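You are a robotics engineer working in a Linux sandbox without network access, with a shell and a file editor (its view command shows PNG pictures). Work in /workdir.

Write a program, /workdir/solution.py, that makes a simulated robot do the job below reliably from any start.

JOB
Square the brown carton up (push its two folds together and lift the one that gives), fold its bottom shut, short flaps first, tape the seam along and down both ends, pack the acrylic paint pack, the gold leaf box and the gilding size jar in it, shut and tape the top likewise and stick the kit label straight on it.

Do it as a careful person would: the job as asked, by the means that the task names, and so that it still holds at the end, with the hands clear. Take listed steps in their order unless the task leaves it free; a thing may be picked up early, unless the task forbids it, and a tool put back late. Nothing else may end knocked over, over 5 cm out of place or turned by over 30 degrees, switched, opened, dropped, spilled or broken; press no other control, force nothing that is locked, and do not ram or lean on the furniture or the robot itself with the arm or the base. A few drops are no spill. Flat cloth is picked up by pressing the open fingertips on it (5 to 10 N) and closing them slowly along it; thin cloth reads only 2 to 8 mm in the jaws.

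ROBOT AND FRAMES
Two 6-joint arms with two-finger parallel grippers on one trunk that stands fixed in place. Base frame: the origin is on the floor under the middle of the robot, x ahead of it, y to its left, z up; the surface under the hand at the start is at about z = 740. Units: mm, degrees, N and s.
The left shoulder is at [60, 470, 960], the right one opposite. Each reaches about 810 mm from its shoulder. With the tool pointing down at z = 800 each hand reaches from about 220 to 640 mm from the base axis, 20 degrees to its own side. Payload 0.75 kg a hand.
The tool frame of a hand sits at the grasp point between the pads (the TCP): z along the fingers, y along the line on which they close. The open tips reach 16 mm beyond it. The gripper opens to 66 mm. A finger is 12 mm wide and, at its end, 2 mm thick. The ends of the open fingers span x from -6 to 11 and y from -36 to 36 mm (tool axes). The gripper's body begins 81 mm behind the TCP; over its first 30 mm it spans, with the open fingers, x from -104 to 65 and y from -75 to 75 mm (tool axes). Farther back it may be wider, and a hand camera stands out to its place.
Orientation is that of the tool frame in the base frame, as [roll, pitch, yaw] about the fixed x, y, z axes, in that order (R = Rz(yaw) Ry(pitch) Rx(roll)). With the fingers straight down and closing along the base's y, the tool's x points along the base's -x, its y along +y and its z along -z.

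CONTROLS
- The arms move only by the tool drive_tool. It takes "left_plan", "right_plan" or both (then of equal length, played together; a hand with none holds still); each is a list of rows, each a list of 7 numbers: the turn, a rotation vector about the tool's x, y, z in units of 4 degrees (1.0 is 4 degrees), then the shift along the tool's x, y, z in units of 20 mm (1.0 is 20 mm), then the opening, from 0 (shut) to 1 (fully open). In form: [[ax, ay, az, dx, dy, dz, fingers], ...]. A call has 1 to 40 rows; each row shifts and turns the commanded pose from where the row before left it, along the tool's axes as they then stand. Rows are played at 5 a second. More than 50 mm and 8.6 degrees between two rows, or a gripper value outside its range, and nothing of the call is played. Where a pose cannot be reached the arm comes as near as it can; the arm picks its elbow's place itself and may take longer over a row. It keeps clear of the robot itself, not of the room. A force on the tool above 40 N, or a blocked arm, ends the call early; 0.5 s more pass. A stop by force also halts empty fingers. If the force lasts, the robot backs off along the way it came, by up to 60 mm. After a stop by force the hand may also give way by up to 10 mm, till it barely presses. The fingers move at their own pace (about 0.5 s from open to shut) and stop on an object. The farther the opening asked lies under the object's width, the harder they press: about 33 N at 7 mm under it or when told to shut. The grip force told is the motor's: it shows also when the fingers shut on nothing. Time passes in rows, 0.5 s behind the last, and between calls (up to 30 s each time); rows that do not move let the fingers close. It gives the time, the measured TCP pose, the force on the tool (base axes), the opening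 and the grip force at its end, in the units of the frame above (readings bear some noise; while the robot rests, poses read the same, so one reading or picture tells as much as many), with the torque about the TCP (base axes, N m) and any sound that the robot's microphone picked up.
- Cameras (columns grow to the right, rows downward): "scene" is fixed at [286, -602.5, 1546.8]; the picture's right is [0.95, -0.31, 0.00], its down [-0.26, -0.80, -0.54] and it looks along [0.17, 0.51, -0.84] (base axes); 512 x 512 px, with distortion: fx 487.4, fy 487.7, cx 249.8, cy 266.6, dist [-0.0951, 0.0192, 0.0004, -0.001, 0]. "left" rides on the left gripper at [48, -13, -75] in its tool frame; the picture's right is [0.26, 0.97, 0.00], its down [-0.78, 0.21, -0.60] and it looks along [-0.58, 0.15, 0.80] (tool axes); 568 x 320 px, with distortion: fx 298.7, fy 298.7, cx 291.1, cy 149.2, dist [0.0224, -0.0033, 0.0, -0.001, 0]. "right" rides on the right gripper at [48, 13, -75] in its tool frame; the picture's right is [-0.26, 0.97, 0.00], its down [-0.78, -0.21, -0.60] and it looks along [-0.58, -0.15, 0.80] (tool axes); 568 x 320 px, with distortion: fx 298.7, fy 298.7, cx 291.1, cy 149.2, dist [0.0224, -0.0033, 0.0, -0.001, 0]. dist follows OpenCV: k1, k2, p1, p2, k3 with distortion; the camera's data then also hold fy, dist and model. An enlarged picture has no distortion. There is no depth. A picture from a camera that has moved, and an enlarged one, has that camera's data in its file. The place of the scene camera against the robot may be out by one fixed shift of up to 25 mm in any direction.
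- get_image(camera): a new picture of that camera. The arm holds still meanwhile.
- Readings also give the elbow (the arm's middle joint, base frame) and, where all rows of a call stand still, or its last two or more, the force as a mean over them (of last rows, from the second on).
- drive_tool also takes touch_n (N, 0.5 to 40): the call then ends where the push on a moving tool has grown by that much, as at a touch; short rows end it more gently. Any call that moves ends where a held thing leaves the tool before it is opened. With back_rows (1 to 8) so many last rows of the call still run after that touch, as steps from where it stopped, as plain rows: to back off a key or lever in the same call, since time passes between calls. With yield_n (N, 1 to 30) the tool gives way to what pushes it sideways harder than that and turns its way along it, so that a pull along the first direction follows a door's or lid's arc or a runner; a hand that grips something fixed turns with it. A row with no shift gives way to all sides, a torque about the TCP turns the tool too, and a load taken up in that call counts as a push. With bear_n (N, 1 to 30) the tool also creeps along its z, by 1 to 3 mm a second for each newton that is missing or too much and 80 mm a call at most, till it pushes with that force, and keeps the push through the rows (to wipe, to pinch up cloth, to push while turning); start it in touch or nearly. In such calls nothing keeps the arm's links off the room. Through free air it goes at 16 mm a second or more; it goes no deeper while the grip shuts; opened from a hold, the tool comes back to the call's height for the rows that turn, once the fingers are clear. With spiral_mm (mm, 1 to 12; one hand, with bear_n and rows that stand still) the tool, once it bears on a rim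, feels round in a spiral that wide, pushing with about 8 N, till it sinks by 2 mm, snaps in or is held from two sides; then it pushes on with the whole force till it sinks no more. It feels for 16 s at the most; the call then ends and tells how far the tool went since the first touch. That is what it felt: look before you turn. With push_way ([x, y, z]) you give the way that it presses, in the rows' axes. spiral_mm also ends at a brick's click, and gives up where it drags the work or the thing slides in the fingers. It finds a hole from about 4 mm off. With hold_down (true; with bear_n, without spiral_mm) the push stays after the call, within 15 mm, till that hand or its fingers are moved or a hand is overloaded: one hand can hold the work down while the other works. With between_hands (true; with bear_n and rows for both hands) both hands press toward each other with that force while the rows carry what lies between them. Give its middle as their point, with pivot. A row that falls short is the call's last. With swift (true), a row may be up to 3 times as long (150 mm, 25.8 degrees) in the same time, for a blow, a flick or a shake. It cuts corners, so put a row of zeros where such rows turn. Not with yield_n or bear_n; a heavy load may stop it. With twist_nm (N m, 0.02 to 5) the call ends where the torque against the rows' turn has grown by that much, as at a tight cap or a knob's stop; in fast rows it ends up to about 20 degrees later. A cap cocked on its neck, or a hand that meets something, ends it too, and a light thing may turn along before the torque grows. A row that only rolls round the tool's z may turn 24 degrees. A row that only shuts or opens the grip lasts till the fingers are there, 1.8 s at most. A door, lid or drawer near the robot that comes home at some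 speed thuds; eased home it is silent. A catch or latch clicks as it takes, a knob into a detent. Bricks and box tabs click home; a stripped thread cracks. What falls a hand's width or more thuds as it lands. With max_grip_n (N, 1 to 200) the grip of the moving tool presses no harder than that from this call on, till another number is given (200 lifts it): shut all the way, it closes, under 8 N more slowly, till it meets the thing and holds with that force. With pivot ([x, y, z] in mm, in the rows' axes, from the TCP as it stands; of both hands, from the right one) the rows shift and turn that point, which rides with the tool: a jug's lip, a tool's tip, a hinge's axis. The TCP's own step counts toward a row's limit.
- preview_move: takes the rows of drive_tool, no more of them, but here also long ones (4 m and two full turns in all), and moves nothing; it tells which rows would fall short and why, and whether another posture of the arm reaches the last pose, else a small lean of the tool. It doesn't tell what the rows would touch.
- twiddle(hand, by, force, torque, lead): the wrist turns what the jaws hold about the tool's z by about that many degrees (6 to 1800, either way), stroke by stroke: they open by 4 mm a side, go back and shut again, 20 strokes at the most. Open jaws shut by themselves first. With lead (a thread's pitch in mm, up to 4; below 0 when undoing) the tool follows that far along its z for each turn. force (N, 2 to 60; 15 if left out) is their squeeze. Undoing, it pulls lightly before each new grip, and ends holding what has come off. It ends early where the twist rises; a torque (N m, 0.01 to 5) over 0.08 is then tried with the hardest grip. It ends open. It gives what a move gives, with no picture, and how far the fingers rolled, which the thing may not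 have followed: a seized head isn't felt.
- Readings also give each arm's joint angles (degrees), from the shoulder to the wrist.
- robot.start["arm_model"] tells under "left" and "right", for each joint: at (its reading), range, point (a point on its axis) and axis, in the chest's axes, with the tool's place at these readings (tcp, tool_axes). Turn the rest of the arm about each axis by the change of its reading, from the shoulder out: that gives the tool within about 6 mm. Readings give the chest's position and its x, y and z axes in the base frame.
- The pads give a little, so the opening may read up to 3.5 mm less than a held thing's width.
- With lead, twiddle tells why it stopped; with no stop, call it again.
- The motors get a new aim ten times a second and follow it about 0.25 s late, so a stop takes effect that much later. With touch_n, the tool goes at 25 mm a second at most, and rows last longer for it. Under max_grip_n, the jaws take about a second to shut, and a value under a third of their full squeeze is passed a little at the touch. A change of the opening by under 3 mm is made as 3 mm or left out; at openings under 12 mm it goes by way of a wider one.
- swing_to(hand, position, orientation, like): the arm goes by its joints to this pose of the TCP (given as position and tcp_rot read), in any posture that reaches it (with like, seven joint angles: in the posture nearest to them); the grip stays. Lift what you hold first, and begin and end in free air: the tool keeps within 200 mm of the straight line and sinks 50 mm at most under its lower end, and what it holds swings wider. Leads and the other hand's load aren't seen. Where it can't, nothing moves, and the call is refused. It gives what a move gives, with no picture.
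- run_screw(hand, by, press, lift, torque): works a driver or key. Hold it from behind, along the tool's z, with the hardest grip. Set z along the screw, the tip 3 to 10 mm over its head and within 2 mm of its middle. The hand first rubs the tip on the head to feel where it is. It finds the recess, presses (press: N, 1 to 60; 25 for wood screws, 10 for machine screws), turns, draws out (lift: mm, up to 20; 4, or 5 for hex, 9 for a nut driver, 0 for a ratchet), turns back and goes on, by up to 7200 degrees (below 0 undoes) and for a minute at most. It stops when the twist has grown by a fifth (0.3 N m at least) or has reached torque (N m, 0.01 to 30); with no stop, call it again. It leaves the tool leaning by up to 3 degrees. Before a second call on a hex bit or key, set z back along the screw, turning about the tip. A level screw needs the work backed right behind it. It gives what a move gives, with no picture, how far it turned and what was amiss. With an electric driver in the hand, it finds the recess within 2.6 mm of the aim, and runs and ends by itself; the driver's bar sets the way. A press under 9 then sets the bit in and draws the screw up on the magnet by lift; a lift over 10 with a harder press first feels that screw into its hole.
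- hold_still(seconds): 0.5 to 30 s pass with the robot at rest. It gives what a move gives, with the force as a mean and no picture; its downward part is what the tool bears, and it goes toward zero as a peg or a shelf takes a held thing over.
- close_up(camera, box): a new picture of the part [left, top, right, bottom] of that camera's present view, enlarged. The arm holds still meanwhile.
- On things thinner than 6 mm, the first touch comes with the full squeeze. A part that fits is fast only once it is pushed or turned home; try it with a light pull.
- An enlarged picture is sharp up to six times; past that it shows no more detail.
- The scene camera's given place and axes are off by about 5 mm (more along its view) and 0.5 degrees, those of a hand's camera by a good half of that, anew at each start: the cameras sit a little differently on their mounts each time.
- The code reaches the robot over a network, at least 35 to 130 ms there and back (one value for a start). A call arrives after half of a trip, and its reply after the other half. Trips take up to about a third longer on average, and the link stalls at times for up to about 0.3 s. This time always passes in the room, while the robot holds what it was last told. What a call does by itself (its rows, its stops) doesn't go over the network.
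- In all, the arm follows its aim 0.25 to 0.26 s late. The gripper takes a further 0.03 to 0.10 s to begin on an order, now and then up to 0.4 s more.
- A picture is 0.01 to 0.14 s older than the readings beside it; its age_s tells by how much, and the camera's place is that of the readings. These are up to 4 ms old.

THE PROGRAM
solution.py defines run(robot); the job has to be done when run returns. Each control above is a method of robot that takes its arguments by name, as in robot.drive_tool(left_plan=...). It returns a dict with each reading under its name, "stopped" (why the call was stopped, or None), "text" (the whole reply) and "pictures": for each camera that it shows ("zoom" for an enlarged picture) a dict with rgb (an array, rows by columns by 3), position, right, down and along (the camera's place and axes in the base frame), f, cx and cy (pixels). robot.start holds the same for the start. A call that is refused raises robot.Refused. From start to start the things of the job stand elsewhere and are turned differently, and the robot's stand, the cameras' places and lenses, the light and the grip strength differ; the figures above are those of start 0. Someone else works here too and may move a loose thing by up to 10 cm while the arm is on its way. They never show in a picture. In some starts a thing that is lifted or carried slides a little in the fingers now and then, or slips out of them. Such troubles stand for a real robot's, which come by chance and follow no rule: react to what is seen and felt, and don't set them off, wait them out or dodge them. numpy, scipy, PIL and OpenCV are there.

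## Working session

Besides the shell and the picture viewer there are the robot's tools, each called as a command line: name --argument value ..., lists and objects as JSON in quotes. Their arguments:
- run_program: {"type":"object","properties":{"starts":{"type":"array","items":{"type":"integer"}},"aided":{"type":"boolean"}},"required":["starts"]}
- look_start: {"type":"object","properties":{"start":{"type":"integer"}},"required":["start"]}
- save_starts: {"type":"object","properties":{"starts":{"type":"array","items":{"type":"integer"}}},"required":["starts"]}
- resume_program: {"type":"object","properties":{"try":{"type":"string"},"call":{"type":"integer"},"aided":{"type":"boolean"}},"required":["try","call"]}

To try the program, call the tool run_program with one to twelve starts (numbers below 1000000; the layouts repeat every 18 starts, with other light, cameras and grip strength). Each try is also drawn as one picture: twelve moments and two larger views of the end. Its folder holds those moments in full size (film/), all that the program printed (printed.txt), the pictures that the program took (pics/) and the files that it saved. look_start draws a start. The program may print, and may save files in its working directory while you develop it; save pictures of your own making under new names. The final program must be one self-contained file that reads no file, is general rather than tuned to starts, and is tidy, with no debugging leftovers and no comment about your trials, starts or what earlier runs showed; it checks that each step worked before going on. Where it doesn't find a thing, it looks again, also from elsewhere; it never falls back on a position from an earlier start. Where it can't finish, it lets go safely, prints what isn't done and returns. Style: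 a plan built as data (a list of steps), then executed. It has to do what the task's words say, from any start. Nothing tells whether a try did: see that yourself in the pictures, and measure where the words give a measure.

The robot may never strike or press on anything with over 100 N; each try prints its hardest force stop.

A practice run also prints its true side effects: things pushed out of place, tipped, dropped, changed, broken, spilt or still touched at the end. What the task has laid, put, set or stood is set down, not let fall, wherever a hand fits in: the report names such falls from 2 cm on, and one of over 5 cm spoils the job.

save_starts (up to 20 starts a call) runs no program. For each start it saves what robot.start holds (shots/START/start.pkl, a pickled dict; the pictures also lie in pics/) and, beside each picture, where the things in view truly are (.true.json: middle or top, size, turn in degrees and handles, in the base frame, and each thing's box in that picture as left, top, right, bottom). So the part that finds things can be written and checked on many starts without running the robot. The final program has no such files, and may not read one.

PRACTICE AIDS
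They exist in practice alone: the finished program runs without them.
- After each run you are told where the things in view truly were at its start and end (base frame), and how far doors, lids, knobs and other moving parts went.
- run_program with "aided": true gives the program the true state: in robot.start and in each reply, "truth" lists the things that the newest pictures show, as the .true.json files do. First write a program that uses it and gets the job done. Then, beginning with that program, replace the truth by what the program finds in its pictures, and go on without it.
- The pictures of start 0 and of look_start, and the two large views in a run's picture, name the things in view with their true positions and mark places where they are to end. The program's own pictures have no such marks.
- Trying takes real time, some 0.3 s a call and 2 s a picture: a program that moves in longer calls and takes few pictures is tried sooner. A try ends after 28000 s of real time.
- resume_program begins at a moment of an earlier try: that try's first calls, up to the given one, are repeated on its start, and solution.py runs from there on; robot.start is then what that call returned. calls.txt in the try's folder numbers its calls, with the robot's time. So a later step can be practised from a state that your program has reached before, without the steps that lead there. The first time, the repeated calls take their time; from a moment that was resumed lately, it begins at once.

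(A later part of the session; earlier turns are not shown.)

```bash
cd /workdir/src; cat s3_world.py s4_1pic.py
```

```text
# ---------------------------------------------------------------------------- the things

TABLE = 740.0
LENGTH, WIDTH, CARD, FLAP = 210.0, 150.0, 3.5, 76.0
LONG_HINGE, SHORT_HINGE = 50.5, 47.0            # from the carton's middle
LONG_FLAP, SHORT_FLAP = 204.0, 142.0
FAR, LEFT, NEAR, RIGHT = range(4)               # the walls of a carton that stands
FLAT = 2.0                                      # angle between the walls of the flat carton

ROBOT_BOXES = [box_between((-260, -640, 700), (195, 640, 835))] + [
    box_between((-20, y - 80, 835), (140, y + 80, 990)) for y in (-470, 470)]
# Till the table has been looked over: anything low in front, anything tall at the back.
UNSEEN = [box_between((200, -800, 0), (900, 600, 860)), box_between((620, -800, 0), (900, 600, 1100))]

# The label sticks out of the feeder toward its -x.
LABEL_LENGTH, LABEL_WIDTH, LABEL_EDGE, FEEDER_HEIGHT = 114.0, 76.0, -83.0, 75.0
LABEL = Box(shift(), vec(LABEL_LENGTH / 2, LABEL_WIDTH / 2, .2), "white")
FEEDER = [LABEL.moved(shift(LABEL_EDGE + LABEL_LENGTH / 2, 0, FEEDER_HEIGHT)),
          box_between((-59, -60, 0), (59, 60, FEEDER_HEIGHT - .5))]

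LEAFLET = [box_between((0, -210, 0), (2, 210, 297), "white").moved(rot_y(27.5)),
           box_between((10, -210, 0), (193, 210, 5))]

# The tape gun's frame: x from the handle to the roller, z along the roll's axle.
GUN_HEIGHT, GUN_WEIGHT = 29.0, 4.0
ROLL, ROLLER, BLADE = vec(36.5, 10, 0), vec(141, -50, 1), vec(129.5, -23.5, 1)
ROLLER_RADIUS = 12.5
GUN = [drum(ROLL, 36, 52, "red"), drum(ROLL, 52, 49, "orange"),
       box_between((-151, -27.5, -16), (-25, -8, 16), "red"), box_between((80, -63, -29), (154, -15, 29))]
GUN_BALLS = np.array(
    [(*(ROLL + 28 * vec(cos(a), sin(a), 0)), 31) for a in range(0, 360, 45)]
    + [(x, -18, 0, 20) for x in range(-138, -20, 28)]
    + [(x, y, z, 14) for x, y in ((141, -50), (122, -32), (100, -35)) for z in (-15, 15)], float)


@dataclass
class Thing:
    """A rigid thing. It has no pose till it is found, nor while it is held or packed."""
    name: str
    shape: list
    grain: float = 9.0          # steps in which to search for it
    turns: float = 180.0        # how far from its usual heading it can look different
    height: float = 0.0         # of its frame over the table
    pose: np.ndarray = None

    @property
    def spread(self):
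        return vec(15, 15, 10 if self.turns else 0)

    def boxes(self):
        return [] if self.pose is None else [box.moved(self.pose) for box in self.shape]

    def at(self, pose):
        return replace(self, pose=pose)

    def varied(self, values):
        return self.at(shift(*values[:2]) @ self.pose @ rot_z(values[2]))

    def rivals(self):
        """Other shapes that the thing may have where it is."""
        return []

    def postures(self):
        """The ways in which it may rest on the table."""
        return [self if self.pose is not None else self.at(shift(z=TABLE + self.height))]


@dataclass
class Item(Thing):
    """A thing to pack; its frame is at the middle of its foot, x along its length."""
    across: float = 0.0         # how far from the carton's seam it goes, toward the near wall
    slot: np.ndarray = None     # its pose in the carton, once it is packed

    @classmethod
    def sized(cls, name, size, colour, across, is_round=False):
        box = Box(shift(z=size[2] / 2), vec(*size) / 2, colour, is_round)
        return cls(name, [box], turns=0 if is_round else 90, across=across)

    @property
    def size(self):
        return 2 * self.shape[0].half

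    @property
    def slots(self):
        """Its poses in the left and the right half of the carton."""
        return [shift(along, self.across, CARD / 2 - SHORT_HINGE) @ rot_z(90) for along in (41, -41)]

    def box(self, pose=None):
        return self.shape[0].moved(self.pose if pose is None else pose)


@dataclass
class Carton:
    """The pose is at the carton's middle, x along the long walls and z along the folds.

    flaps[0] are the flaps at the +z end and flaps[1] the others, each angle counted inward from
    its wall's plane. Of a carton that stands, z points up and x to the left; of one that lies,
    y points up.
    """
    pose: np.ndarray
    shear: float = 90.0
    flaps: np.ndarray = field(default_factory=lambda: np.zeros((2, 4)))
    name, grain, turns = "carton", 14.0, 45.0

    @classmethod
    def lying(cls, base, shear):
        """On a long wall whose middle is at `base` on the table, +z toward the base's -x."""
        across = vec(cos(shear), sin(shear), 0) * WIDTH / 2
        return cls(base @ shift(z=CARD) @ rot_z(-90) @ rot_x(90) @ shift(*across), shear)

    @property
    def base(self):
        return self.pose @ invert(Carton.lying(np.eye(4), self.shear).pose)

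    @property
    def stands(self):
        return abs(self.pose[2, 2]) > .7

    @property
    def spread(self):
        """How far a look may correct the place, the heading, the shear and each flap."""
        if self.shear < 20:
            return np.r_[15, 15, 8, np.zeros(9)]
        loose = (self.flaps < 60) * (vec(12, 1.5) if self.stands else vec(4, 4))[:, None]
        return np.r_[15, 15, 8, 4, loose.ravel()]

    def at(self, pose):
        return replace(self, pose=pose)

    def varied(self, values):
        shear = self.shear + values[3]
        if self.stands:
            pose = shift(*values[:2]) @ self.pose @ rot_z(values[2])
        else:
            pose = Carton.lying(shift(*values[:2]) @ self.base @ rot_z(values[2]), shear).pose
        return Carton(pose, shear, self.flaps + values[4:].reshape(2, 4))

    def rivals(self):
        if not self.stands:
            return [Carton.lying(self.base, shear) for shear in range(2, 125, 15)
                    if abs(shear - self.shear) > 10 and self.flaps.max() < 45]
        return [self.with_flaps([wall], angle) for wall in range(4) for angle in (-30, 5, 45, 80)
                if abs(angle - self.flaps[0, wall]) > 20]

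    def postures(self):
        tipped = self.tipped()
        turned = [tipped, tipped.tipped().tipped()] if self.shear > 60 else []
        return [self] + [each.moved_to(0, 0, heading(self.pose)).upright() for each in turned]

    def moved_to(self, x, y, toward):
        """The carton on the table at that place, its left end pointing toward that azimuth."""
        height = WIDTH / 2 + CARD
        if self.stands:
            height = LONG_HINGE + (CARD / 2 if self.upright().flaps[1].min() > 45 else FLAP)
        turned = rot_z(wrap(toward - heading(self.pose), 180))[:3, :3] @ self.pose[:3, :3]
        pose = shift(x, y, TABLE + height)
        pose[:3, :3] = turned
        return self.at(pose)

    def tipped(self):
        return self.at(self.pose @ rot_x(math.copysign(90, self.pose[1, 0])))

    def with_flaps(self, walls, angle):
        flaps = self.flaps.copy()
        flaps[0, list(walls)] = angle
        return replace(self, flaps=flaps)

    def upright(self):
        """The same carton; if it stands, described with z upward and x to the left."""
        carton = self
        if not carton.stands:
            return carton
        if carton.pose[2, 2] < 0:
            carton = Carton(carton.pose @ rot_x(180), 180 - carton.shear,
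                            carton.flaps[::-1, [NEAR, LEFT, FAR, RIGHT]])
        if abs(wrap(heading(carton.pose) - 105)) > 90:
            carton = Carton(carton.pose @ rot_z(180), carton.shear, np.roll(carton.flaps, 2, 1))
        return carton

    def boxes(self):
        """For each wall: the wall, its flap at +z and its flap at -z."""
        along, across = X * LENGTH / 2, vec(cos(self.shear), sin(self.shear), 0) * WIDTH / 2
        sides = ((-across, 0), (along, self.shear), (across, 180), (-along, self.shear + 180))
        panels = []
        for wall, (middle, direction) in enumerate(sides):
            width, hinge, flap = ((WIDTH, SHORT_HINGE, SHORT_FLAP) if wall % 2
                                  else (LENGTH, LONG_HINGE, LONG_FLAP))
            plane = self.pose @ shift(*middle) @ rot_z(direction) @ shift(y=-CARD / 2)
            panels.append(Box(plane, vec(width / 2, CARD / 2, hinge), "card"))
            for end, angle in zip((1, -1), self.flaps[:, wall]):
                pose = plane @ shift(z=end * hinge) @ rot_x(-end * angle) @ shift(z=end * FLAP / 2)
                panels.append(Box(pose, vec(flap, CARD, FLAP) / 2, "card"))
        return panels


class Room:
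    """What the arms must keep off. Outside of routes, fingers and loads may reach the table.

    Loose boxes can be moved out of the way, so coming near them only leaves less to spare.
    """

    def __init__(self, boxes, loose=()):
        self.boxes, self.loose = ROBOT_BOXES + boxes, loose

    def loose_gaps(self, balls):
        return np.maximum(gaps(balls, self.loose), IN_THE_WAY) - 5

    def gaps(self, balls, strict=False):
        low = balls[..., FIRST_FOREARM_BALL:None if strict else FIRST_FINGER_BALL, :]
        balls = balls[..., FIRST_FOREARM_BALL:, :]
        return np.min([gaps(balls, self.boxes), self.loose_gaps(balls),
                       (low[..., 2] - low[..., 3]).min(-1) - TABLE], 0)


class Scene:
    """Where the things are believed to be."""

    def __init__(self):
        self.carton = None
        self.items = [Item.sized("acrylic paint pack", (110, 52, 28), "green", 0),
                      Item.sized("gold leaf box", (85, 50, 32), "glossy", 28),
                      Item.sized("gilding size jar", (48, 48, 41), "pale", -45, is_round=True)]
        self.gun = Thing("tape gun", GUN, turns=80, height=GUN_HEIGHT)
        self.feeder = Thing("label feeder", FEEDER, turns=60)
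        self.leaflet = Thing("leaflet", LEAFLET, grain=20, turns=20)
        self.unseen = UNSEEN
        self.seams = 0          # that are taped
        self.near_edge, self.left_edge = 200.0, 500.0       # of the table

    @property
    def table(self):
        return box_between((self.near_edge, self.left_edge - 1300, TABLE - 20),
                           (self.near_edge + 700, self.left_edge, TABLE), "table")

    def things(self):
        return [thing for thing in (self.carton, self.gun, self.feeder, self.leaflet, *self.items)
                if thing is not None and thing.pose is not None]

    def loose_items(self):
        return [item for item in self.items if item.pose is not None]

    def packed_boxes(self, carton):
        return [item.box(carton.pose @ item.slot) for item in self.items if item.slot is not None]

    def boxes(self, *but):
        left_out = [thing.name for thing in but]
        return [box for thing in self.things() if thing.name not in left_out for box in thing.boxes()]

    def room(self, *but):
        return Room(self.unseen + self.boxes(*but))


# ---------------------------------------------------------------------------- pictures

# Ranges of warmth (red over blue), greenness and lightness: logarithms, less the table's.
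COLOURS = {"table": ((-1, .2), (-.11, .11), (-1.1, .35)),
           "card": ((.66, 4), (-.15, .7), (-1.7, 2)),
           "green": ((-1, .8), (.11, 2), (-3, 2)),
           "glossy": ((-1, 4), (-2, 2), (-5, 4)),
           "pale": ((-1, .72), (-.12, .12), (-.6, 3)),
           "white": ((-1, .56), (-.12, .12), (-.1, 3)),
           "red": ((.4, 4), (-2, -.2), (-3, 2)),
           "orange": ((1.2, 4), (-.2, 2), (-3, 2))}
COLOUR_BLUR = vec(.12, .06, .2)
TONES = np.array([(1, 0, -1), (-.5, 1, -.5), (0, 1, 0)], np.float32)


def tones_of(rgb):
    """Warmth, greenness and lightness; a red that is cut off is estimated from green and blue."""
    logs = np.log(cv2.GaussianBlur(rgb.astype(np.float32), (0, 0), .8) + 6)
    red, green, blue = np.moveaxis(logs, -1, 0)
    red[:] = np.where(rgb[..., 0] < 250, red, np.maximum(red, green + .6 * (green - blue)))
    return logs @ TONES.T


class Camera:
    def __init__(self, name, arm, shot):
        self.name, self.arm = name, arm
        self.error = np.zeros(6)        # shift and turn from where it is said to be
        self.mount = np.eye(4) if arm is None else invert(arm.hand(arm.read)) @ said_pose(shot)
        tones = tones_of(shot["rgb"]).reshape(-1, 3)
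        lit = tones[tones[:, 2] > np.percentile(tones[:, 2], 30)]
        self.table_tone = np.median(lit[lit[:, 0] < np.percentile(lit[:, 0], 3) + .15], 0)


def said_pose(shot):
    pose = shift(*shot["position"])
    axes = np.transpose([shot["right"], shot["down"], shot["along"]])
    pose[:3, :3] = Rotation.from_matrix(axes).as_matrix()
    return pose


class Picture:
    """A picture without distortion, in which the robot's own body counts as hidden."""

    def __init__(self, camera, shot, body):
        self.camera, self.said = camera, said_pose(shot)
        self.read = camera.arm.read.copy() if camera.arm else None
        self.lens = np.array([(shot["f"], 0, shot["cx"]),
                              (0, shot.get("fy", shot["f"]), shot["cy"]), (0, 0, 1)])
        straighten = partial(cv2.undistort, cameraMatrix=self.lens,
                             distCoeffs=vec(*shot.get("dist", [0] * 5)))
        self.tones = tones_of(straighten(shot["rgb"])) - camera.table_tone
        self.masks = {}
        shown = np.ones(self.tones.shape[:2], np.uint8)
        for x, y, z, radius in place_balls(invert(self.pose), body):
            if z > radius + 15:
                size = shot["f"] * (radius + 4 + z / 60) * math.hypot(x, y, z) / z ** 2
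                cv2.circle(shown, self.pixels(vec(x, y, z)).round().astype(int), int(size), 0, -1)
        coloured = sum(map(self.mask, ("table", "card", "green", "red", "white"))) > .5
        shown |= coloured & (self.tones[..., 2] > -.8)
        shown = cv2.morphologyEx(shown, cv2.MORPH_CLOSE, np.ones((5, 5), np.uint8))
        shown &= straighten(np.full_like(shown, 255)) // 255
        self.shown = cv2.erode(shown, np.ones((5, 5), np.uint8), borderValue=0).astype(np.float32)

    @property
    def pose(self):
        arm = self.camera.arm
        said = arm.hand(self.read + arm.offsets) @ self.camera.mount if arm else self.said
        return said @ nudge(self.camera.error)

    def pixels(self, points):
        """Where points, given in the camera's frame, show."""
        return (points / np.maximum(points[..., 2:], 1)) @ self.lens[:2].T

    def mask(self, colour):
        """For each pixel, from 0 to 1, how surely it has that colour."""
        if colour not in self.masks:
            low, high = np.transpose(COLOURS[colour])
            within = np.minimum(self.tones - low, high - self.tones) / COLOUR_BLUR
            sure = np.clip(.5 + within.min(-1), 0, 1).astype(np.float32)
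            self.masks[colour] = sure if colour == "table" else sure * (1 - self.mask("table"))
        return self.masks[colour]

    def sample(self, layer, points):
        """Values of a layer at rows of points, given in the camera's frame."""
        return cv2.remap(layer, self.pixels(points).astype(np.float32), None, cv2.INTER_LINEAR)

    def values(self, layer, points):
        """A layer's value at each of the points; NaN where it is hidden."""
        rows = place(invert(self.pose), points.reshape(-1, 3)).reshape(len(points), -1, 3)
        shown = (self.sample(self.shown, rows) > .9) & (rows[..., 2] > 20)
        return np.where(shown, self.sample(layer, rows), np.nan).reshape(points.shape[:-1])

    def shares(self, colour, points):
        return self.values(self.mask(colour), points)

    def warmth(self, points):
        return self.values(self.tones[..., 0].copy(), points)

    def find_edges(self, colour, points, normals, reach):
        """Along each normal: how far away the colour ends, if it ends there, and if that shows."""
        def line(offsets):
            return points[:, None] + offsets[..., None] * normals[:, None]

        steps, window = np.linspace(-reach, reach, 41), np.linspace(-4, 4, 17)
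        pixel = points[:, 2:] / self.lens[0, 0]
        shown = self.sample(self.shown, line(steps))
        sure = self.sample(self.mask(colour), line(steps))
        offsets = steps[np.cumsum((sure - .5) * shown, 1).argmax(1)]
        for _ in range(2):
            near = line(offsets[:, None] + pixel * window)
            tones = self.sample(self.tones, near) * (1, 1.5, .3)
            outer = tones[:, -3:].mean(1)
            step = tones[:, :3].mean(1) - outer
            mix = np.einsum("nij,nj->ni", tones - outer[:, None], step / (step ** 2).sum(1)[:, None].clip(1e-3))
            offsets = offsets + (mix.clip(0, 1).mean(1) - .5) * 8.5 * pixel[:, 0]
        sure = self.sample(self.mask(colour), near)
        found = (sure[:, :4].mean(1) - sure[:, -4:].mean(1) > .4) & (self.sample(self.shown, near).min(1) > .9)
        return offsets, found, shown[:, 20] > .9


# ---------------------------------------------------------------------------- outlines

SURE = .62      # share of an outline that must match
ENDLESS_TABLE = box_between((-5e3, -5e3, TABLE - 20), (5e3, 5e3, TABLE), "table")


def stretched(box):
    """The matrix that stretches the unit box to this one."""
    return box.pose * np.r_[box.half, 1]


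@cache
def unit_prism(is_round):
    """Face normals, and first and last points of the edges, of the unit box or cylinder."""
    sides = 24 if is_round else 4
    angles = np.arange(sides) * 360 / sides
    ring = np.c_[cos(angles), sin(angles), np.zeros(sides)]
    corners = place(rot_z(180 / sides), ring) / cos(180 / sides)
    following = np.roll(corners, 1, 0)
    return (np.vstack([ring, Z, -Z]), np.vstack([corners + Z, corners - Z, corners - Z]),
            np.vstack([following + Z, following - Z, corners + Z]))


def first_hits(boxes, eye, points):
    """For the rays from the eye through the points: the box met first (or -1), and how far on."""
    depths = []
    for box in boxes:
        faces, inward = unit_prism(box.is_round)[0], invert(stretched(box))
        start = place(inward, eye)
        rates = (place(inward, points) - start) @ faces.T + 1e-12
        crossings = (1 - faces @ start) / rates
        enter = np.where(rates < 0, crossings, -np.inf).max(1)
        leave = np.where(rates > 0, crossings, np.inf).min(1)
        depths.append(np.where((enter < leave) & (enter > 0), enter, np.inf))
    return np.where(np.isfinite(np.min(depths, 0)), np.argmin(depths, 0), -1), np.min(depths, 0)


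class Outline(NamedTuple):
    """Spots at which a colour ends, each fixed on one of the boxes."""
    owners: np.ndarray
    spots: np.ndarray
    normals: np.ndarray
    colours: np.ndarray

    def on(self, boxes):
        frames = np.array([stretched(box) for box in boxes])[self.owners]
        return np.einsum("nij,nj->ni", frames[:, :3, :3], self.spots) + origin(frames)

    def only(self, keep):
        return Outline(*(column[keep] for column in self))


def outline_of(boxes, eye, width, others, spacing=8):
    """The outline as seen from the eye, where the colour and its surround are `width` wide.

    Only the table among the other boxes counts as a surround, and no other colour may lie behind.
    """
    columns = []
    for index, box in enumerate(boxes):
        _, firsts, lasts = unit_prism(box.is_round)
        runs = (lasts - firsts) * box.half
        counts = np.round(np.linalg.norm(runs, axis=1) / spacing + .4 * box.is_round).astype(int)
        edges = np.repeat(np.arange(len(runs)), counts)
        shares = (np.arange(len(edges)) - (np.cumsum(counts) - counts)[edges] + .5) / counts[edges]
        spots = firsts[edges] + shares[:, None] * (lasts - firsts)[edges]
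        points = place(stretched(box), spots)
        normals = unit(np.cross(runs[edges] @ box.pose[:3, :3].T, points - eye))
        normals *= np.sign(((points - origin(box.pose)) * normals).sum(1))[:, None]
        columns.append((np.full(len(edges), index), spots, normals, np.full(len(edges), box.colour)))
    outline = Outline(*map(np.concatenate, zip(*columns)))
    outline = outline.only(outline.colours != "")
    colours = np.array([box.colour for box in boxes + others] + [""])
    for offset in (.3, -.5, width / 2, width, -width / 2):
        hits, depths = first_hits(boxes + others, eye, outline.on(boxes) + offset * outline.normals)
        own, same = (hits >= 0) & (hits < len(boxes)), colours[hits] == outline.colours
        surround = (colours[hits] == "table") | own & ~same & (depths > .97)
        outline = outline.only(own & same if offset < 0 else surround)
    behind, _ = first_hits(others, eye, outline.on(boxes) - width / 2 * outline.normals)
    return outline.only(np.isin(colours[len(boxes):][behind], ("", "table")))


class Fit(NamedTuple):
    values: np.ndarray
    matched: int        # spots of the outline that were found where they should be
    shown: int          # spots that were in view
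    doubt: float        # of the first two values

    @property
    def share(self):
        return (self.matched + 2) / (self.shown + 4)

    @property
    def score(self):
        return 2 * self.matched - self.shown

    @property
    def sure(self):
        return self.share > SURE and self.doubt < 1.3


def fit(pictures, sketch, spread, reaches, others):
    """Values for which the boxes of `sketch(values)` match their outlines in the pictures.

    `spread` says how far each value may be expected to lie from zero.
    """
    free, values = np.flatnonzero(spread), np.zeros(len(spread))
    for reach in reaches:
        trials = []
        for change in [*np.eye(len(spread))[free] * .1, 0]:
            trials.append((sketch(values + change), [invert(picture.pose) for picture in pictures]))
        boxes = trials[-1][0]
        slopes, offsets, shown = [np.zeros((0, len(free)))], [[]], 0
        for i, picture in enumerate(pictures):
            outline = outline_of(boxes, origin(picture.pose), max(reach, 4), others)
            for colour in set(outline.colours):
                own = outline.only(outline.colours == colour)
                points = np.array([place(views[i], own.on(varied)) for varied, views in trials])
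                normals = own.normals @ picture.pose[:3, :3]
                offset, found, visible = picture.find_edges(colour, points[-1], normals, reach)
                slopes.append(((points[:-1] - points[-1]) * normals).sum(-1).T[found] * 10)
                offsets.append(offset[found])
                shown += visible.sum()
        slopes, offsets = np.vstack(slopes), np.concatenate(offsets)
        step, misses = np.zeros(len(free)), offsets
        for scale in np.geomspace(reach, max(reach / 4, 1), 8):
            weights = 1 / (1 + (misses / scale) ** 2) ** 2 / max(reach, 3) ** 2
            doubts = np.linalg.inv((slopes.T * weights) @ slopes + np.diag(spread[free] ** -2.0))
            step = doubts @ ((slopes.T * weights) @ offsets - values[free] / spread[free] ** 2)
            misses = offsets - slopes @ step
        values[free] += step
    return Fit(values, int((np.abs(misses) < 3).sum()), int(shown),
               math.sqrt(np.linalg.norm(doubts[:2, :2], 2)))


def search(pictures, boxes, others, low, high, turns, grain, count=4):
    """The likeliest motions along the table that bring the boxes onto their outlines.

    The first box's middle is tried between `low` and `high`, turned by up to `turns` either way.
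    """
    pivot = origin(boxes[0].pose)
    spots = np.stack(np.meshgrid(*(np.arange(a, b + 1, grain) for a, b in zip(low, high)), pivot[2:]), -1)
    spots = spots.reshape(-1, 3)
    spots = spots[gaps(as_balls(spots[:, None]), [box for box in others if box.colour != "table"]) > 12]
    patches = spots[:, None] + grain * np.array([NOWHERE, X, -X, Y, -Y])
    shares = np.array([picture.shares(boxes[0].colour, patches) for picture in pictures])
    visible = np.isfinite(shares).any(-1)
    likely = ((shares > .5).sum(-1) > 1).sum(0) > visible.sum(0) * .5
    spots, visible = spots[likely], visible[:, likely]
    if not len(spots):
        return []
    radius = max(np.linalg.norm(box.dots(1e3)[:, :2] - pivot[:2], axis=1).max() for box in boxes)
    angles = np.linspace(-turns, turns, 1 + 2 * math.ceil(math.radians(turns) * radius / grain))
    cells, scores = np.unique(spots // 150, axis=0, return_inverse=True)[1], np.zeros((len(angles), len(spots)))
    for (i, angle), cell in itertools.product(enumerate(angles), set(cells)):
        group = spots[cells == cell]
        turned = [box.moved(shift(*group.mean(0)) @ rot_z(angle) @ shift(*-pivot)) for box in boxes]
        contrasts = [np.zeros((len(group), 0))]
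        for picture in itertools.compress(pictures, visible[:, cells == cell].any(1)):
            outline = outline_of(turned, origin(picture.pose), 2 * grain, [ENDLESS_TABLE], 2 * grain)
            for colour in set(outline.colours):
                own = outline.only(outline.colours == colour)
                points = own.on(turned) + (group - group.mean(0))[:, None]
                contrasts.append(picture.shares(colour, points - grain * own.normals)
                                 - picture.shares(colour, points + grain * own.normals))
        contrasts = np.hstack(contrasts)
        scores[i, cells == cell] = np.nansum(contrasts, 1) / (np.isfinite(contrasts).sum(1) + 15)
    motions = []
    while len(motions) < count and scores.max() > .15:
        i, j = np.unravel_index(scores.argmax(), scores.shape)
        motions.append(shift(*spots[j]) @ rot_z(angles[i]) @ shift(*-pivot))
        scores[np.ix_(np.abs(angles - angles[i]) < 25, np.linalg.norm(spots - spots[j], axis=1) < 3 * grain)] = 0
    return motions
```

```bash
cd /workdir/src; cat s4_2eyes.py dev_common.py dev_log.py; cat /tmp/lg.sh
```

```text
# ---------------------------------------------------------------------------- looking

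TABLE_LOW, TABLE_HIGH = vec(220, -720), vec(900, 480)       # where things may lie
LOOKOUTS = (((400, 80), (420, 280), (460, -470), (600, -200)),
            ((540, 180), (320, 200), (350, -600), (400, -250)),
            ((420, -60), (540, 380), (560, -580), (620, -20)))
LOOKS = np.array([aim(toward, dip, roll) for toward in range(0, 360, 30)
                  for dip in (42, 56, 70, 84) for roll in range(0, 360, 45)])
RESTS = [vec(inward, lean, elbow, 0, 75, 0) for inward in (10, -25, -60, -85)
         for lean, elbow in ((-35, 125), (-15, 95), (-50, 150))]
JOINT_ERROR, HAND_CAMERA_ERROR, SCENE_CAMERA_ERROR = (
    vec(1, 1, 1, 2.5, 2.5, 2.5), vec(2, 2, 3, .3, .3, .3), vec(14, 14, 14, .5, .5, .5))


def extent(thing):
    """The middle of the thing, and how far it reaches from there."""
    corners = np.vstack([box.dots(1e3) for box in thing.boxes()])
    middle = (corners.min(0) + corners.max(0)) / 2
    return middle, np.linalg.norm(corners - middle, axis=1).max()


def offset_between(first, second):
    """How far apart two estimates of a thing are, at the most."""
    corners = np.vstack([box.dots(1e3) for box in first.boxes()])
    return np.linalg.norm(place(second.pose @ invert(first.pose), corners) - corners, axis=1).max()


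class Sighting(NamedTuple):
    thing: object
    fit: Fit

    def tell(self, thing):
        """If the sighting is sure, let the thing be as it was seen."""
        if self.fit.sure:
            vars(thing).update(vars(self.thing))
        return self.fit.sure


def best_sighting(sightings):
    return max(sightings, key=lambda sighting: sighting.fit.score, default=None)


class Eyes:
    """Finds the things with the cameras, moving the arms to see or to let see."""

    def __init__(self, rig, scene):
        self.rig, self.scene = rig, scene
        shots = rig.robot.start["pictures"]
        self.fixed = Camera("scene", None, shots["scene"])
        self.hands = {arm: Camera(arm.name, arm, shots[arm.name]) for arm in rig.arms}
        self.wide = Picture(self.fixed, shots["scene"], self.body())

    def body(self):
        return np.vstack([arm.body() for arm in self.rig.arms])

    def snap(self, camera):
        shot = self.rig.call("get_image", camera=camera.name)["pictures"][camera.name]
        return Picture(camera, shot, self.body())

    def zoom(self, point, radius):
        """The fixed camera's picture of what lies round the point."""
        local = place(invert(self.wide.pose), point)
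        limit = len(self.wide.shown)
        half = np.clip(self.wide.lens[0, 0] * radius / local[2], limit / 10, limit / 2)
        spot = self.wide.pixels(local).clip(half, limit - half)
        reply = self.rig.call("close_up", camera="scene", box=np.r_[spot - half, spot + half].round().tolist())
        return Picture(self.fixed, reply["pictures"]["zoom"], self.body())

    def glance(self, point, radius):
        """Pictures from those cameras that see the point as the arms stand."""
        def sees(arm):
            local = place(invert(arm.pose @ self.hands[arm].mount), point)
            return local[2] < 550 and np.hypot(*local[:2]) < .7 * local[2] + radius

        return [self.zoom(point, radius + 100)] + [
            self.snap(camera) for arm, camera in self.hands.items() if sees(arm)]

    def viewpoints(self, arm, point, distances):
        """Joint angles, clear of everything, with which the hand's camera looks at the point."""
        poses = np.vstack([shift(*point) @ LOOKS @ back(distance) for distance in distances])
        joints = arm.solve(poses @ invert(self.hands[arm].mount))[0]
        joints = joints[((joints > JOINT_LOW + 10) & (joints < JOINT_HIGH - 10)).all(1)
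                        & (joints[:, 2] > 30) & (np.abs(joints[:, 3]) < 100) & (joints[:, 4] > 20)]
        return self.clear(arm, joints)

    def clear(self, arm, joints):
        balls = arm.balls(joints, 1.0)
        return joints[(self.scene.room().gaps(balls, strict=True) > 35)
                      & (ball_gaps(balls, self.rig.other(arm).body()) > 50)]

    def take_place(self, arm, choices, point, radius):
        """Go to the nearest of the joint angles that leave the fixed camera its view."""
        eye = origin(self.wide.pose)
        rays = point + radius * np.vstack([NOWHERE, np.eye(3), -np.eye(3)[:2]]) - eye
        balls = arm.balls(choices, 1.0)
        aside = np.linalg.norm(np.cross(balls[..., None, :3] - eye, unit(rays)), axis=-1)
        blocked = (aside < balls[..., 3:] + 10).any(1).mean(1)
        costs = sweep(choices - arm.joints) + 1200 * blocked
        for joints in choices[np.argsort(costs)[:4]]:
            with suppress(NoWay):
                return self.rig.travel(arm, joints, self.scene.room(), 1.0)
        raise NoWay(f"the {arm.name} arm cannot get to a place to look from")

    def rest(self, arm, point, radius=150):
        self.take_place(arm, self.clear(arm, np.array(RESTS)), point, radius)

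    def face(self, arm, point, radius):
        """A picture of what lies round the point from that hand; none if it cannot get there."""
        choices = self.viewpoints(arm, point, np.maximum(vec(1.7, 2.2, 2.7) * radius, 250))
        if not len(choices):
            self.rest(arm, point, radius)
            return []
        self.take_place(arm, choices, point, radius)
        return [self.snap(self.hands[arm])]

    def inspect(self, arm, point, outward):
        """Close pictures of the point from several places, all as nearly `outward` of it as can be."""
        choices = self.viewpoints(arm, point, (220, 270, 330))
        eyes = origin(arm.hand(choices) @ self.hands[arm].mount)
        ranked = choices[np.argsort(-unit(eyes - point) @ outward)]
        for group in np.array_split(ranked[:30], 3):
            with suppress(NoWay):
                self.take_place(arm, group, point, 0)
                yield self.snap(self.hands[arm])

    def watchers(self, y):
        """The free arms that can look at that part of the table."""
        return [arm for arm in self.rig.arms if arm.is_free and arm.side * y > -300]

    def views(self, point, radius):
        pictures = [picture for arm in self.watchers(point[1]) for picture in self.face(arm, point, radius)]
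        return pictures + [self.zoom(point, radius + 100)]

    def surroundings(self, thing):
        return [self.scene.table] + ROBOT_BOXES + self.scene.boxes(thing)

    def refine(self, thing, pictures):
        result = fit(pictures, lambda values: thing.varied(values).boxes(), thing.spread,
                     (16, 9, 5, 3), self.surroundings(thing))
        return Sighting(thing.varied(result.values), result)

    def locate(self, thing, pictures, low=TABLE_LOW, high=TABLE_HIGH):
        """Matches for the thing between two corners on the table."""
        others = self.scene.boxes(thing)
        motions = search(pictures, thing.boxes(), self.surroundings(thing), low, high,
                         thing.turns, thing.grain)
        sightings = [self.refine(thing.at(motion @ thing.pose), pictures) for motion in motions]
        return [sighting for sighting in sightings
                if gaps(as_balls(origin(sighting.thing.boxes()[0].pose)[None]), others) > 14]

    def sight(self, thing, pictures):
        """The best match for the thing; if it is poor as believed, also near by or in other shapes."""
        best = self.refine(thing, pictures)
        if best.fit.share < .8:
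            spot = origin(thing.boxes()[0].pose)[:2]
            best = best_sighting([best] + self.locate(thing, pictures, spot - 140, spot + 140))
        while best.fit.share < .88:
            shapes, best = best.thing.rivals(), self.refine(best.thing, pictures)
            rival = best_sighting(self.refine(shape, pictures) for shape in shapes)
            if rival is None or rival.fit.score < best.fit.score + 20:
                break
            best = rival
        return best

    def find(self, thing):
        """Bring what is believed about the thing up to date."""
        middle, radius = extent(thing)
        for look in (self.glance, self.views):
            if self.sight(thing, look(middle, radius)).tell(thing):
                return
        self.discover([thing])

    def confirm(self, thing, tolerance, leniency):
        """Whether the thing is where it is believed to be, by what shows as the arms stand."""
        sighting = self.refine(thing, self.glance(*extent(thing)))
        near = offset_between(thing, sighting.thing) < tolerance + leniency + sighting.fit.doubt
        sighting.tell(thing)
        return sighting.fit.shown < 12 or (near and sighting.fit.share > SURE - .09 * leniency)

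    def discover(self, things, pictures=()):
        """Search the whole table for the things, from ever more places."""
        missing, pictures = list(things), list(pictures)
        for spots in LOOKOUTS:
            for x, y in spots:
                arm = self.rig.left if y > -100 else self.rig.right
                if arm.is_free:
                    pictures += self.face(arm, vec(x, y, TABLE), 160)
            pictures.append(self.snap(self.fixed))
            for thing in list(missing):
                best = best_sighting(sighting for posture in thing.postures()
                                     for sighting in self.locate(posture, pictures))
                if best and self.sight(best.thing, pictures).tell(thing):
                    missing = [other for other in missing if other is not thing]
            if not missing:
                return pictures
        raise Trouble("cannot find the " + " and the ".join(thing.name for thing in missing))

    def measure_table(self, pictures):
        xs, ys = np.arange(150, 900, 5.0), np.arange(-900, 650, 5.0)
        grid = np.stack(np.meshgrid(xs, ys, [TABLE], indexing="ij"), -1)[:, :, 0]
        shows = np.any([picture.shares("table", grid) > .6 for picture in pictures], 0)
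        self.scene.near_edge = xs[shows.sum(1) > 40].min()
        self.scene.left_edge = ys[shows.sum(0) > 20].max()

    def calibration_views(self, arm, point, count=10):
        """Pictures of what lies at the point from postures that differ much."""
        self.rest(self.rig.other(arm), point)
        choices, chosen = self.viewpoints(arm, point, (300, 350, 400, 470)), [arm.joints]
        for _ in range(min(count, len(choices))):
            apart = np.linalg.norm((choices[:, None] - chosen) * vec(2, 2, 1.5, 1, 1, .6), axis=-1)
            chosen.append(choices[apart.min(1).argmax()])
        chosen, pictures = chosen[1:], []
        while chosen:
            joints = chosen.pop(np.argmin(sweep(np.array(chosen) - arm.joints)))
            with suppress(NoWay):
                self.rig.travel(arm, joints, self.scene.room(), 1.0)
                pictures.append(self.snap(self.hands[arm]))
        return pictures

    def calibrate(self, carton, pictures):
        """Find the errors of joints and cameras with which all pictures show one flat carton."""
        def sketch(values):
            rows = values[12:].reshape(5, 6).copy()
            self.fixed.error = rows[0]
            for i, (arm, camera) in enumerate(self.hands.items()):
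                arm.offsets, camera.error = rows[1 + i], rows[3 + i]
            return carton.varied(values[:12]).boxes()

        spread = np.r_[2 * carton.spread, SCENE_CAMERA_ERROR, JOINT_ERROR, JOINT_ERROR,
                       HAND_CAMERA_ERROR, HAND_CAMERA_ERROR]
        result = fit(pictures, sketch, spread, (55, 40, 25, 14, 8, 5, 3, 3), self.surroundings(carton))
        sketch(result.values)
        for arm in self.rig.arms:
            arm.start_afresh()
        return Sighting(carton.varied(result.values[:12]), result)

    def spot_flat_carton(self):
        """Roughly where the flat carton lies; the cameras need not agree yet."""
        guess = Carton.lying(shift(z=TABLE), FLAT)
        for x, y in ((430, -130), (450, -280), (450, 20)):
            pictures = self.views(vec(x, y, TABLE), 190)
            best = best_sighting(s for picture in pictures for s in self.locate(guess, [picture]))
            if best and best.fit.sure:
                return best.thing
        raise Trouble("cannot find the flat carton")

    def survey(self):
        """Calibrate arms and cameras on the flat carton, then find everything else."""
        scene, arms = self.scene, self.rig.arms
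        for arm in arms:
            self.rig.swing(arm, arm.joints)
        carton = self.spot_flat_carton()
        middle = origin(carton.pose)
        pictures = [picture for arm in arms for picture in self.calibration_views(arm, middle)]
        self.rest(self.rig.right, middle)
        pictures.append(self.zoom(middle, 230))
        sighting = self.calibrate(carton, pictures)
        require(sighting.fit.share > .8, "the pictures of the flat carton do not agree")
        scene.carton = sighting.thing
        paint, box, jar = scene.items
        things = [scene.feeder, scene.gun, scene.leaflet, paint, jar, box]
        self.measure_table(pictures + self.discover(things, pictures[::3]))
        scene.unseen = []


# ============================================================ development overlay
import json, glob, pickle, sys, types, time, os
np.set_printoptions(precision=1, suppress=True, linewidth=220)
EDGE = [210,300,215,230,278,275,275,272,245,280,278,215,280,235,272,262,282,245]
LEFT_EDGE = [440,500,470,365,450,490,500,500,480,420,500,370,380,430,370,400,500,480]
LEAF = [685,775,605,680,730,725,728,690,695,755,735,655,728,690,728,712,675,690]
HUB = [(478,-527,22),(554,-472,38),(495,-405,27),(466,-470,-12),(522,-499,11),(569,-372,23),(519,-466,17),(546,-341,3),(487,-438,13),(535,-567,-8),(532,-430,29),(461,-646,-1),(519,-550,12),(455,-503,10),(566,-594,2),(504,-558,13),(523,-476,7),(491,-488,-5)]
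CAL = {8:{'right':vec(-0.45,-0.49,0.79,0.71,-0.83,-1.02),'left':vec(-0.82,-0.12,0.14,2.3,0.44,1.24)},13:{'right':vec(-0.52,-0.89,1.04,0.73,-0.91,-0.36),'left':vec(0.55,0.19,-0.46,-3.3,2.12,1.6)}}
WALLS = ('front','right','back','left')
def kabsch(P,Q):
    a,b=P.mean(0),Q.mean(0); U,_,Vt=np.linalg.svd((Q-b).T@(P-a)); T=np.eye(4); T[:3,:3]=U@np.diag([1,1,np.linalg.det(U@Vt)])@Vt; T[:3,3]=b-T[:3,:3]@a
    return T
def true_carton(things, old=None):
    T={t['name']:t for t in things}; g=lambda n:T.get('brown carton'+n)
    an=[t['now'] if w!='back' else 180-t['now'] for w in WALLS[1:] if (t:=g(f' {w} wall'))]
    fl=np.array([[(g(f' {w} {e} flap') or {}).get('now',np.nan) for w in WALLS] for e in('bottom','top')],float)
    if old is not None: fl=np.where(np.isnan(fl),old.flaps,fl)
    c=Carton(np.eye(4),an[0] if an else (old.shear if old else FLAT),np.nan_to_num(fl)); pan=c.boxes(); P,Q=[],[]
    for i,w in enumerate(WALLS):
        for j,n in enumerate((f' {w} wall' if i else '',f' {w} bottom flap',f' {w} top flap')):
            if g(n): P.append(origin(pan[3*i+j].pose)); Q.append(g(n)['centre'])
    if len(P)<3 or np.linalg.svd(np.array(P)-np.mean(P,0))[1][1]<10: return None
    c.pose=kabsch(np.array(P),np.array(Q,float)); return c
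def tidy(c):
    if abs(c.pose[2,2])>.7:
        c=c.upright(); return replace(c,pose=shift(*origin(c.pose))@rot_z(heading(c.pose)))
    if c.pose[2,1]>0:
        b=c.base; return replace(Carton.lying(shift(*origin(b)[:2],TABLE)@rot_z(heading(b)),c.shear),flaps=c.flaps)
    return c
def foot(t): return shift(*t['centre'][:2],t['foot_top_z'][0])@rot_z(t['yaw'])
def layout_things(n):
    T={}
    for f in glob.glob(f'/workdir/shots/{n}/pics/*.true.json'):
        for t in json.load(open(f))['things']: T[t['name']]=t
    return T
def fill_scene(scene,n):
    T=layout_things(n); t=T.get('brown carton') or dict(centre=[505,-75],yaw=-128)
    scene.carton=Carton.lying(shift(*t['centre'][:2],TABLE)@rot_z(t['yaw']+90),FLAT)
    if 'brown carton' not in T and true_carton(T.values()): scene.carton=tidy(true_carton(T.values()))
    for it in scene.items: it.pose=foot(T[it.name])
    t=T['kit label']; scene.feeder.pose=shift(*t['centre'][:2],TABLE)@rot_z(t['yaw']+90)@shift(26)
    x,y,a=HUB[n]; scene.gun.pose=shift(x,y,TABLE+GUN_HEIGHT)@rot_z(a)@shift(*-ROLL)
    scene.near_edge,scene.left_edge=EDGE[n],LEFT_EDGE[n]; scene.unseen=[]
    scene.leaflet.pose=shift(LEAF[n],-175,TABLE)
def layout_of(start):
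    T={t['name']:t for t in start['truth']}; score=[]
    for n in range(18):
        L=layout_things(n); score.append(np.mean([np.linalg.norm(vec(*L[k]['centre'])-T[k]['centre']) for k in T if k in L and 'centre' in T[k]]))
    return int(np.argmin(score))
def show(c):
    if abs(c.pose[2,2])>.7:
        c=c.upright(); return f"up {origin(c.pose)} az {heading(c.pose):.1f} tilt {np.degrees(np.arccos(min(1,c.pose[2,2]))):.0f} sh {c.shear:.0f} fl {c.flaps[0].round()} {c.flaps[1].round()}"
    return f"ly {origin(c.pose)} x {c.pose[:3,0]*100} z {c.pose[:3,2]*100} sh {c.shear:.0f} fl {np.abs(c.flaps).max(1).round()}"

def draw(p,boxes,others,scale=1.):
    im=cv2.undistort(p.shot['rgb'],p.lens,vec(*p.shot.get('dist',[0]*5)))[...,::-1].copy(); im[p.shown<.5,0]=np.minimum(im[p.shown<.5,0],200)+40
    im=cv2.resize(im,None,fx=scale,fy=scale,interpolation=cv2.INTER_CUBIC)
    o=outline_of(boxes,origin(p.pose),4,others); pts=place(invert(p.pose),o.on(boxes)); n=o.normals@p.pose[:3,:3]
    for c in set(o.colours):
        k=o.colours==c; off,found,vis=p.find_edges(c,pts[k],n[k],4)
        for uv,a,f,v in zip(p.pixels(pts[k]),off,found,vis):
            if v: cv2.circle(im,tuple((((uv+.5)*scale-.5)*16).round().astype(int).tolist()),24,(0,255,0) if f and abs(a)<3 else (0,255,255) if f else (0,0,255),-1,cv2.LINE_AA,4)
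    return im
def strip(ims,h=320): return np.hstack([cv2.resize(i,(int(i.shape[1]*h/i.shape[0]),h),interpolation=cv2.INTER_AREA) for i in ims])


# ---- logging and checkpoints
CFG = json.load(open('/workdir/src/cfg.json'))
T0=time.time(); LOGF = open('log.txt','w'); NCALL=[0]; LAST={}; TRUTH={}
def log(*a): LOGF.write(' '.join(map(str,a))+'\n'); LOGF.flush()
_call=Rig.call
def call(self,control,**k):
    if NCALL[0]==CFG.get('calls'): NCALL[0]+=1; raise Enough()
    NCALL[0]+=1; r=_call(self,control,**k); LAST.update(r)
    for t in r.get('truth') or []:
        if r.get('pictures'): TRUTH[t['name']]=FRESH[t['name']]=t
    for l in r['text'].split('\n'):
        if l.startswith('heard'): log('     ',l)
    if r.get('stopped'): log('      STOP',r['stopped'])
    return r
Rig.call=call
def status(a):
    e=invert(a.target)@a.pose
    return f"{a.name[0]} {origin(a.pose).round().astype(int)} e{origin(a.pose)-origin(a.target)} r{np.linalg.norm(turn_of(e)):.1f} F{np.round(LAST.get(a.name+'_force',[0])).astype(int)} w{a.width:.1f}"+(f' q{a.joints.round().astype(int)} dq{(a.joints-a.row[:6]).round().astype(int)}' if CFG.get('q') else '')
_play=Rig.play
def play(self,*legs,**o):
    if legs[0].name in CFG.get('split',[]) and len(legs[0].stretches)>CFG.get('chunk',1):
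        k=CFG.get('chunk',1)
        for i in range(0,len(legs[0].stretches),k):
            play(self,*(l._replace(stretches=l.stretches[i:i+k]) for l in legs),**o)
        return
    try: _play(self,*legs,**o)
    finally:
        if legs[0].name not in CFG.get('mute',['near','leave','in','shut','open','above','up']): log(f"  {NCALL[0]:4d} {legs[0].name:8s}",' | '.join(status(l.arm) for l in legs))
    if legs[0].name in CFG.get('snap',[]) : snap(self,legs[0].name)
Rig.play=play
def snap(rig,tag):
    if 'zoom' in CFG and tag not in('carton','items'): r=rig.call('close_up',camera='scene',box=CFG['zoom']); im=r['pictures']['zoom']
    else: r=rig.call('get_image',camera='scene'); im=r['pictures']['scene']
    cv2.imwrite(f'snap_{NCALL[0]:04d}_{tag}.jpg',im['rgb'][...,::-1])
    if r.get('truth'):
        c=true_carton(r['truth'])
        log('       true',*([[t['centre'],t.get('yaw'),t.get('tilt')] for t in r['truth'] if t['name'] in CFG['watch']] if 'watch' in CFG else [show(c) if c else None]))
        for a in rig.arms:
            for t in r['truth']:
                if a.load.weight and t['name'] in CFG.get('watch',[]) and 'carton' not in t['name']: log('       in hand',place(invert(a.pose),place(GAUGE[0],t['centre'])))
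    for h in CFG.get('hands',[]): cv2.imwrite(f'snap_{NCALL[0]:04d}_{tag}_{h}.jpg',rig.call('get_image',camera=h)['pictures'][h]['rgb'][...,::-1])
    return r
_swing=Rig.swing
def swing(self,arm,j): log('      swing',arm.name,arm.joints,j); _swing(self,arm,j)
Rig.swing=swing
def enc(v):
    if isinstance(v,(Carton,Thing)): return ('@',type(v).__name__,{k:enc(x) for k,x in v.__dict__.items()})
    if isinstance(v,Box): return ('@','Box',v._asdict())
    if isinstance(v,list): return [enc(x) for x in v]
    return v
def dec(v):
    if isinstance(v,tuple) and v and isinstance(v[0],str) and v[0]=='@': return globals()[v[1]](**{k:dec(x) for k,x in v[2].items() if k!='spot'})
    if isinstance(v,list): return [dec(x) for x in v]
    return v
def cameras(E): return [E.fixed,*E.hands.values()]
def state(job):
    arms={a.name:{k:(v.__dict__ if k=='load' else v) for k,v in a.__dict__.items()} for a in job.rig.arms}
    return dict(n=NCALL[0],arms=arms,scene={k:enc(v) for k,v in job.scene.__dict__.items()},cams=[(c.error,c.mount,c.table_tone) for c in cameras(job.eyes)],truth=TRUTH,gauge=GAUGE[0])
def save_state(job,name): pickle.dump(state(job),open(name,'wb'))
def load_state(job,name):
    S=pickle.load(open(name,'rb')); NCALL[0]=S['n']; TRUTH.update(S['truth']); GAUGE[0]=S['gauge']
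    for a in job.rig.arms:
        for k,v in S['arms'][a.name].items(): setattr(a,k,Load(**v) if k=='load' else v)
    for k,v in S['scene'].items(): setattr(job.scene,k,dec(v))
    for a,b in zip(job.scene.items,Scene().items): a.across=b.across
    for c,v in zip(cameras(job.eyes),S['cams']): c.error,c.mount,c.table_tone=v
GAUGE=[np.eye(4)]; FRESH={}
def versus(thing):
    if thing.pose is None: return 'none'
    if isinstance(thing,Carton):
        t=true_carton(FRESH.values())
        if t is None: return show(thing)
        t=t.at(GAUGE[0]@t.pose); return show(thing)+'\n             true '+show(t)
    n={'tape gun':'red tape gun','label feeder':'kit label'}.get(thing.name,thing.name); c=origin(thing.boxes()[0].pose if n=='kit label' else thing.pose); s=f'{thing.name} {c[:2]} {heading(thing.pose):.0f}'
    t=FRESH.get(n)
    if t and n!='leaflet': s+=f" err {(c-place(GAUGE[0],t['centre']))[:2]} {wrap(heading(thing.pose)-t['yaw']-90*(n=='kit label')-heading(GAUGE[0]),180) if thing.turns else 0:.1f}"
    return s
FITS=[]; SHOTS=[]
_P=Picture.__init__
def _pinit(s,camera,shot,body):
    _P(s,camera,shot,body); s.shot=shot; s.n=NCALL[0]
    if CFG.get('rec'): pickle.dump(dict(cam=camera.name,shot=shot,body=body,read=s.read),open(f'p{NCALL[0]:04d}.pkl','wb'))
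Picture.__init__=_pinit
_refine=Eyes.refine
def refine(s,thing,pictures,*a,**k): r=_refine(s,thing,pictures,*a,**k); FITS.append((r,pictures,s.surroundings(thing))); return r
Eyes.refine=refine
def spy(name):
    old=getattr(Eyes,name)
    def new(s,thing,*a,**k):
        FITS.clear(); FRESH.clear(); n=NCALL[0]; r='raised'
        try: r=old(s,thing,*a,**k); return r
        finally:
            if FITS:
                last=[f for f in FITS if f[1] is FITS[-1][1]]; b=max(last,key=lambda f:f[0].fit.score); f=b[0].fit
                log(f'    {n:4d} {name} {r} [{f.matched}/{f.shown} d{f.doubt:.1f} n{len(FITS)} p{len(b[1])}]',versus(thing))
                cv2.imwrite(f'look_{n:04d}_{name}.jpg',strip([draw(p,b[0].thing.boxes(),b[2]) for p in b[1][-4:]]))
    setattr(Eyes,name,new)
spy('find'); spy('confirm')
_survey=Eyes.survey
def survey(s):
    _survey(s); FRESH.update(TRUTH); t=true_carton(TRUTH.values())
    if t: GAUGE[0]=s.scene.carton.pose@invert(tidy(t).pose)
    log('    edges',s.scene.near_edge,s.scene.left_edge,'gauge',place(GAUGE[0],(400,-100,740))-(400,-100,740),f'{heading(GAUGE[0]):.1f}','offs',*(a.offsets for a in s.rig.arms))
    for th in s.scene.things(): log('      ',versus(th).split('\n')[0])
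Eyes.survey=survey
_cal=Eyes.calibrate
def calibrate(s,*a): r=_cal(s,*a); log('    calibrated',r.fit.matched,r.fit.shown,len(a[1])); return r
Eyes.calibrate=calibrate
class Enough(Exception): pass
def run(robot):
    import traceback,builtins
    first=CFG.get('first',0)
    if CFG.get('from'): robot.start['pictures']=pickle.load(open(f"/workdir/runs/{CFG['from']}/start.pkl",'rb'))['pictures']
    pickle.dump(dict(robot.start),open('start.pkl','wb'))
    job=Job(robot); count=[0]
    if CFG.get('from'): load_state(job,f"/workdir/runs/{CFG['from']}/ck{first:02d}.pkl")
    def say(*a):
        log('!!',*a); builtins.print(*a)
        if 'Setback' in a[0]:
            snap(job.rig,'setback'); count[0]+=1
            if count[0]>CFG.get('setbacks',99): raise Enough()
    globals()['print']=say
    def wrapped(i,step):
        def do(job): log(f'== {i} {step.name} (call {NCALL[0]}, t {LAST.get("time",0):.0f}, real {time.time()-T0:.0f})'); step.do(job)
        def check(job):
            r=step.check(job)
            if r and not os.path.exists(f'ck{i+1:02d}.pkl'): save_state(job,f'ck{i+1:02d}.pkl')
            return r
        return step._replace(do=do,check=check)
    try:
        plan=[wrapped(i,s) for i,s in enumerate(PLAN)][first:CFG.get('upto',99)]
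        for step in work_through(job,plan): print('Not done:',step.name)
        if 'experiment' in globals(): experiment(job)
        log('end',NCALL[0],f'real {time.time()-T0:.0f}'); save_state(job,'ck99.pkl')
    except Enough: log('enough')
    except Exception:
        log(traceback.format_exc(limit=-4)); snap(job.rig,'fail')
#!/bin/bash
# compact log
grep -v "heard: rip\|confirm True\|^             true" /workdir/runs/$1/log.txt | sed 's/  */ /g; s/\. / /g; s/\.\]/]/g' | cut -c1-${2:-170}
```

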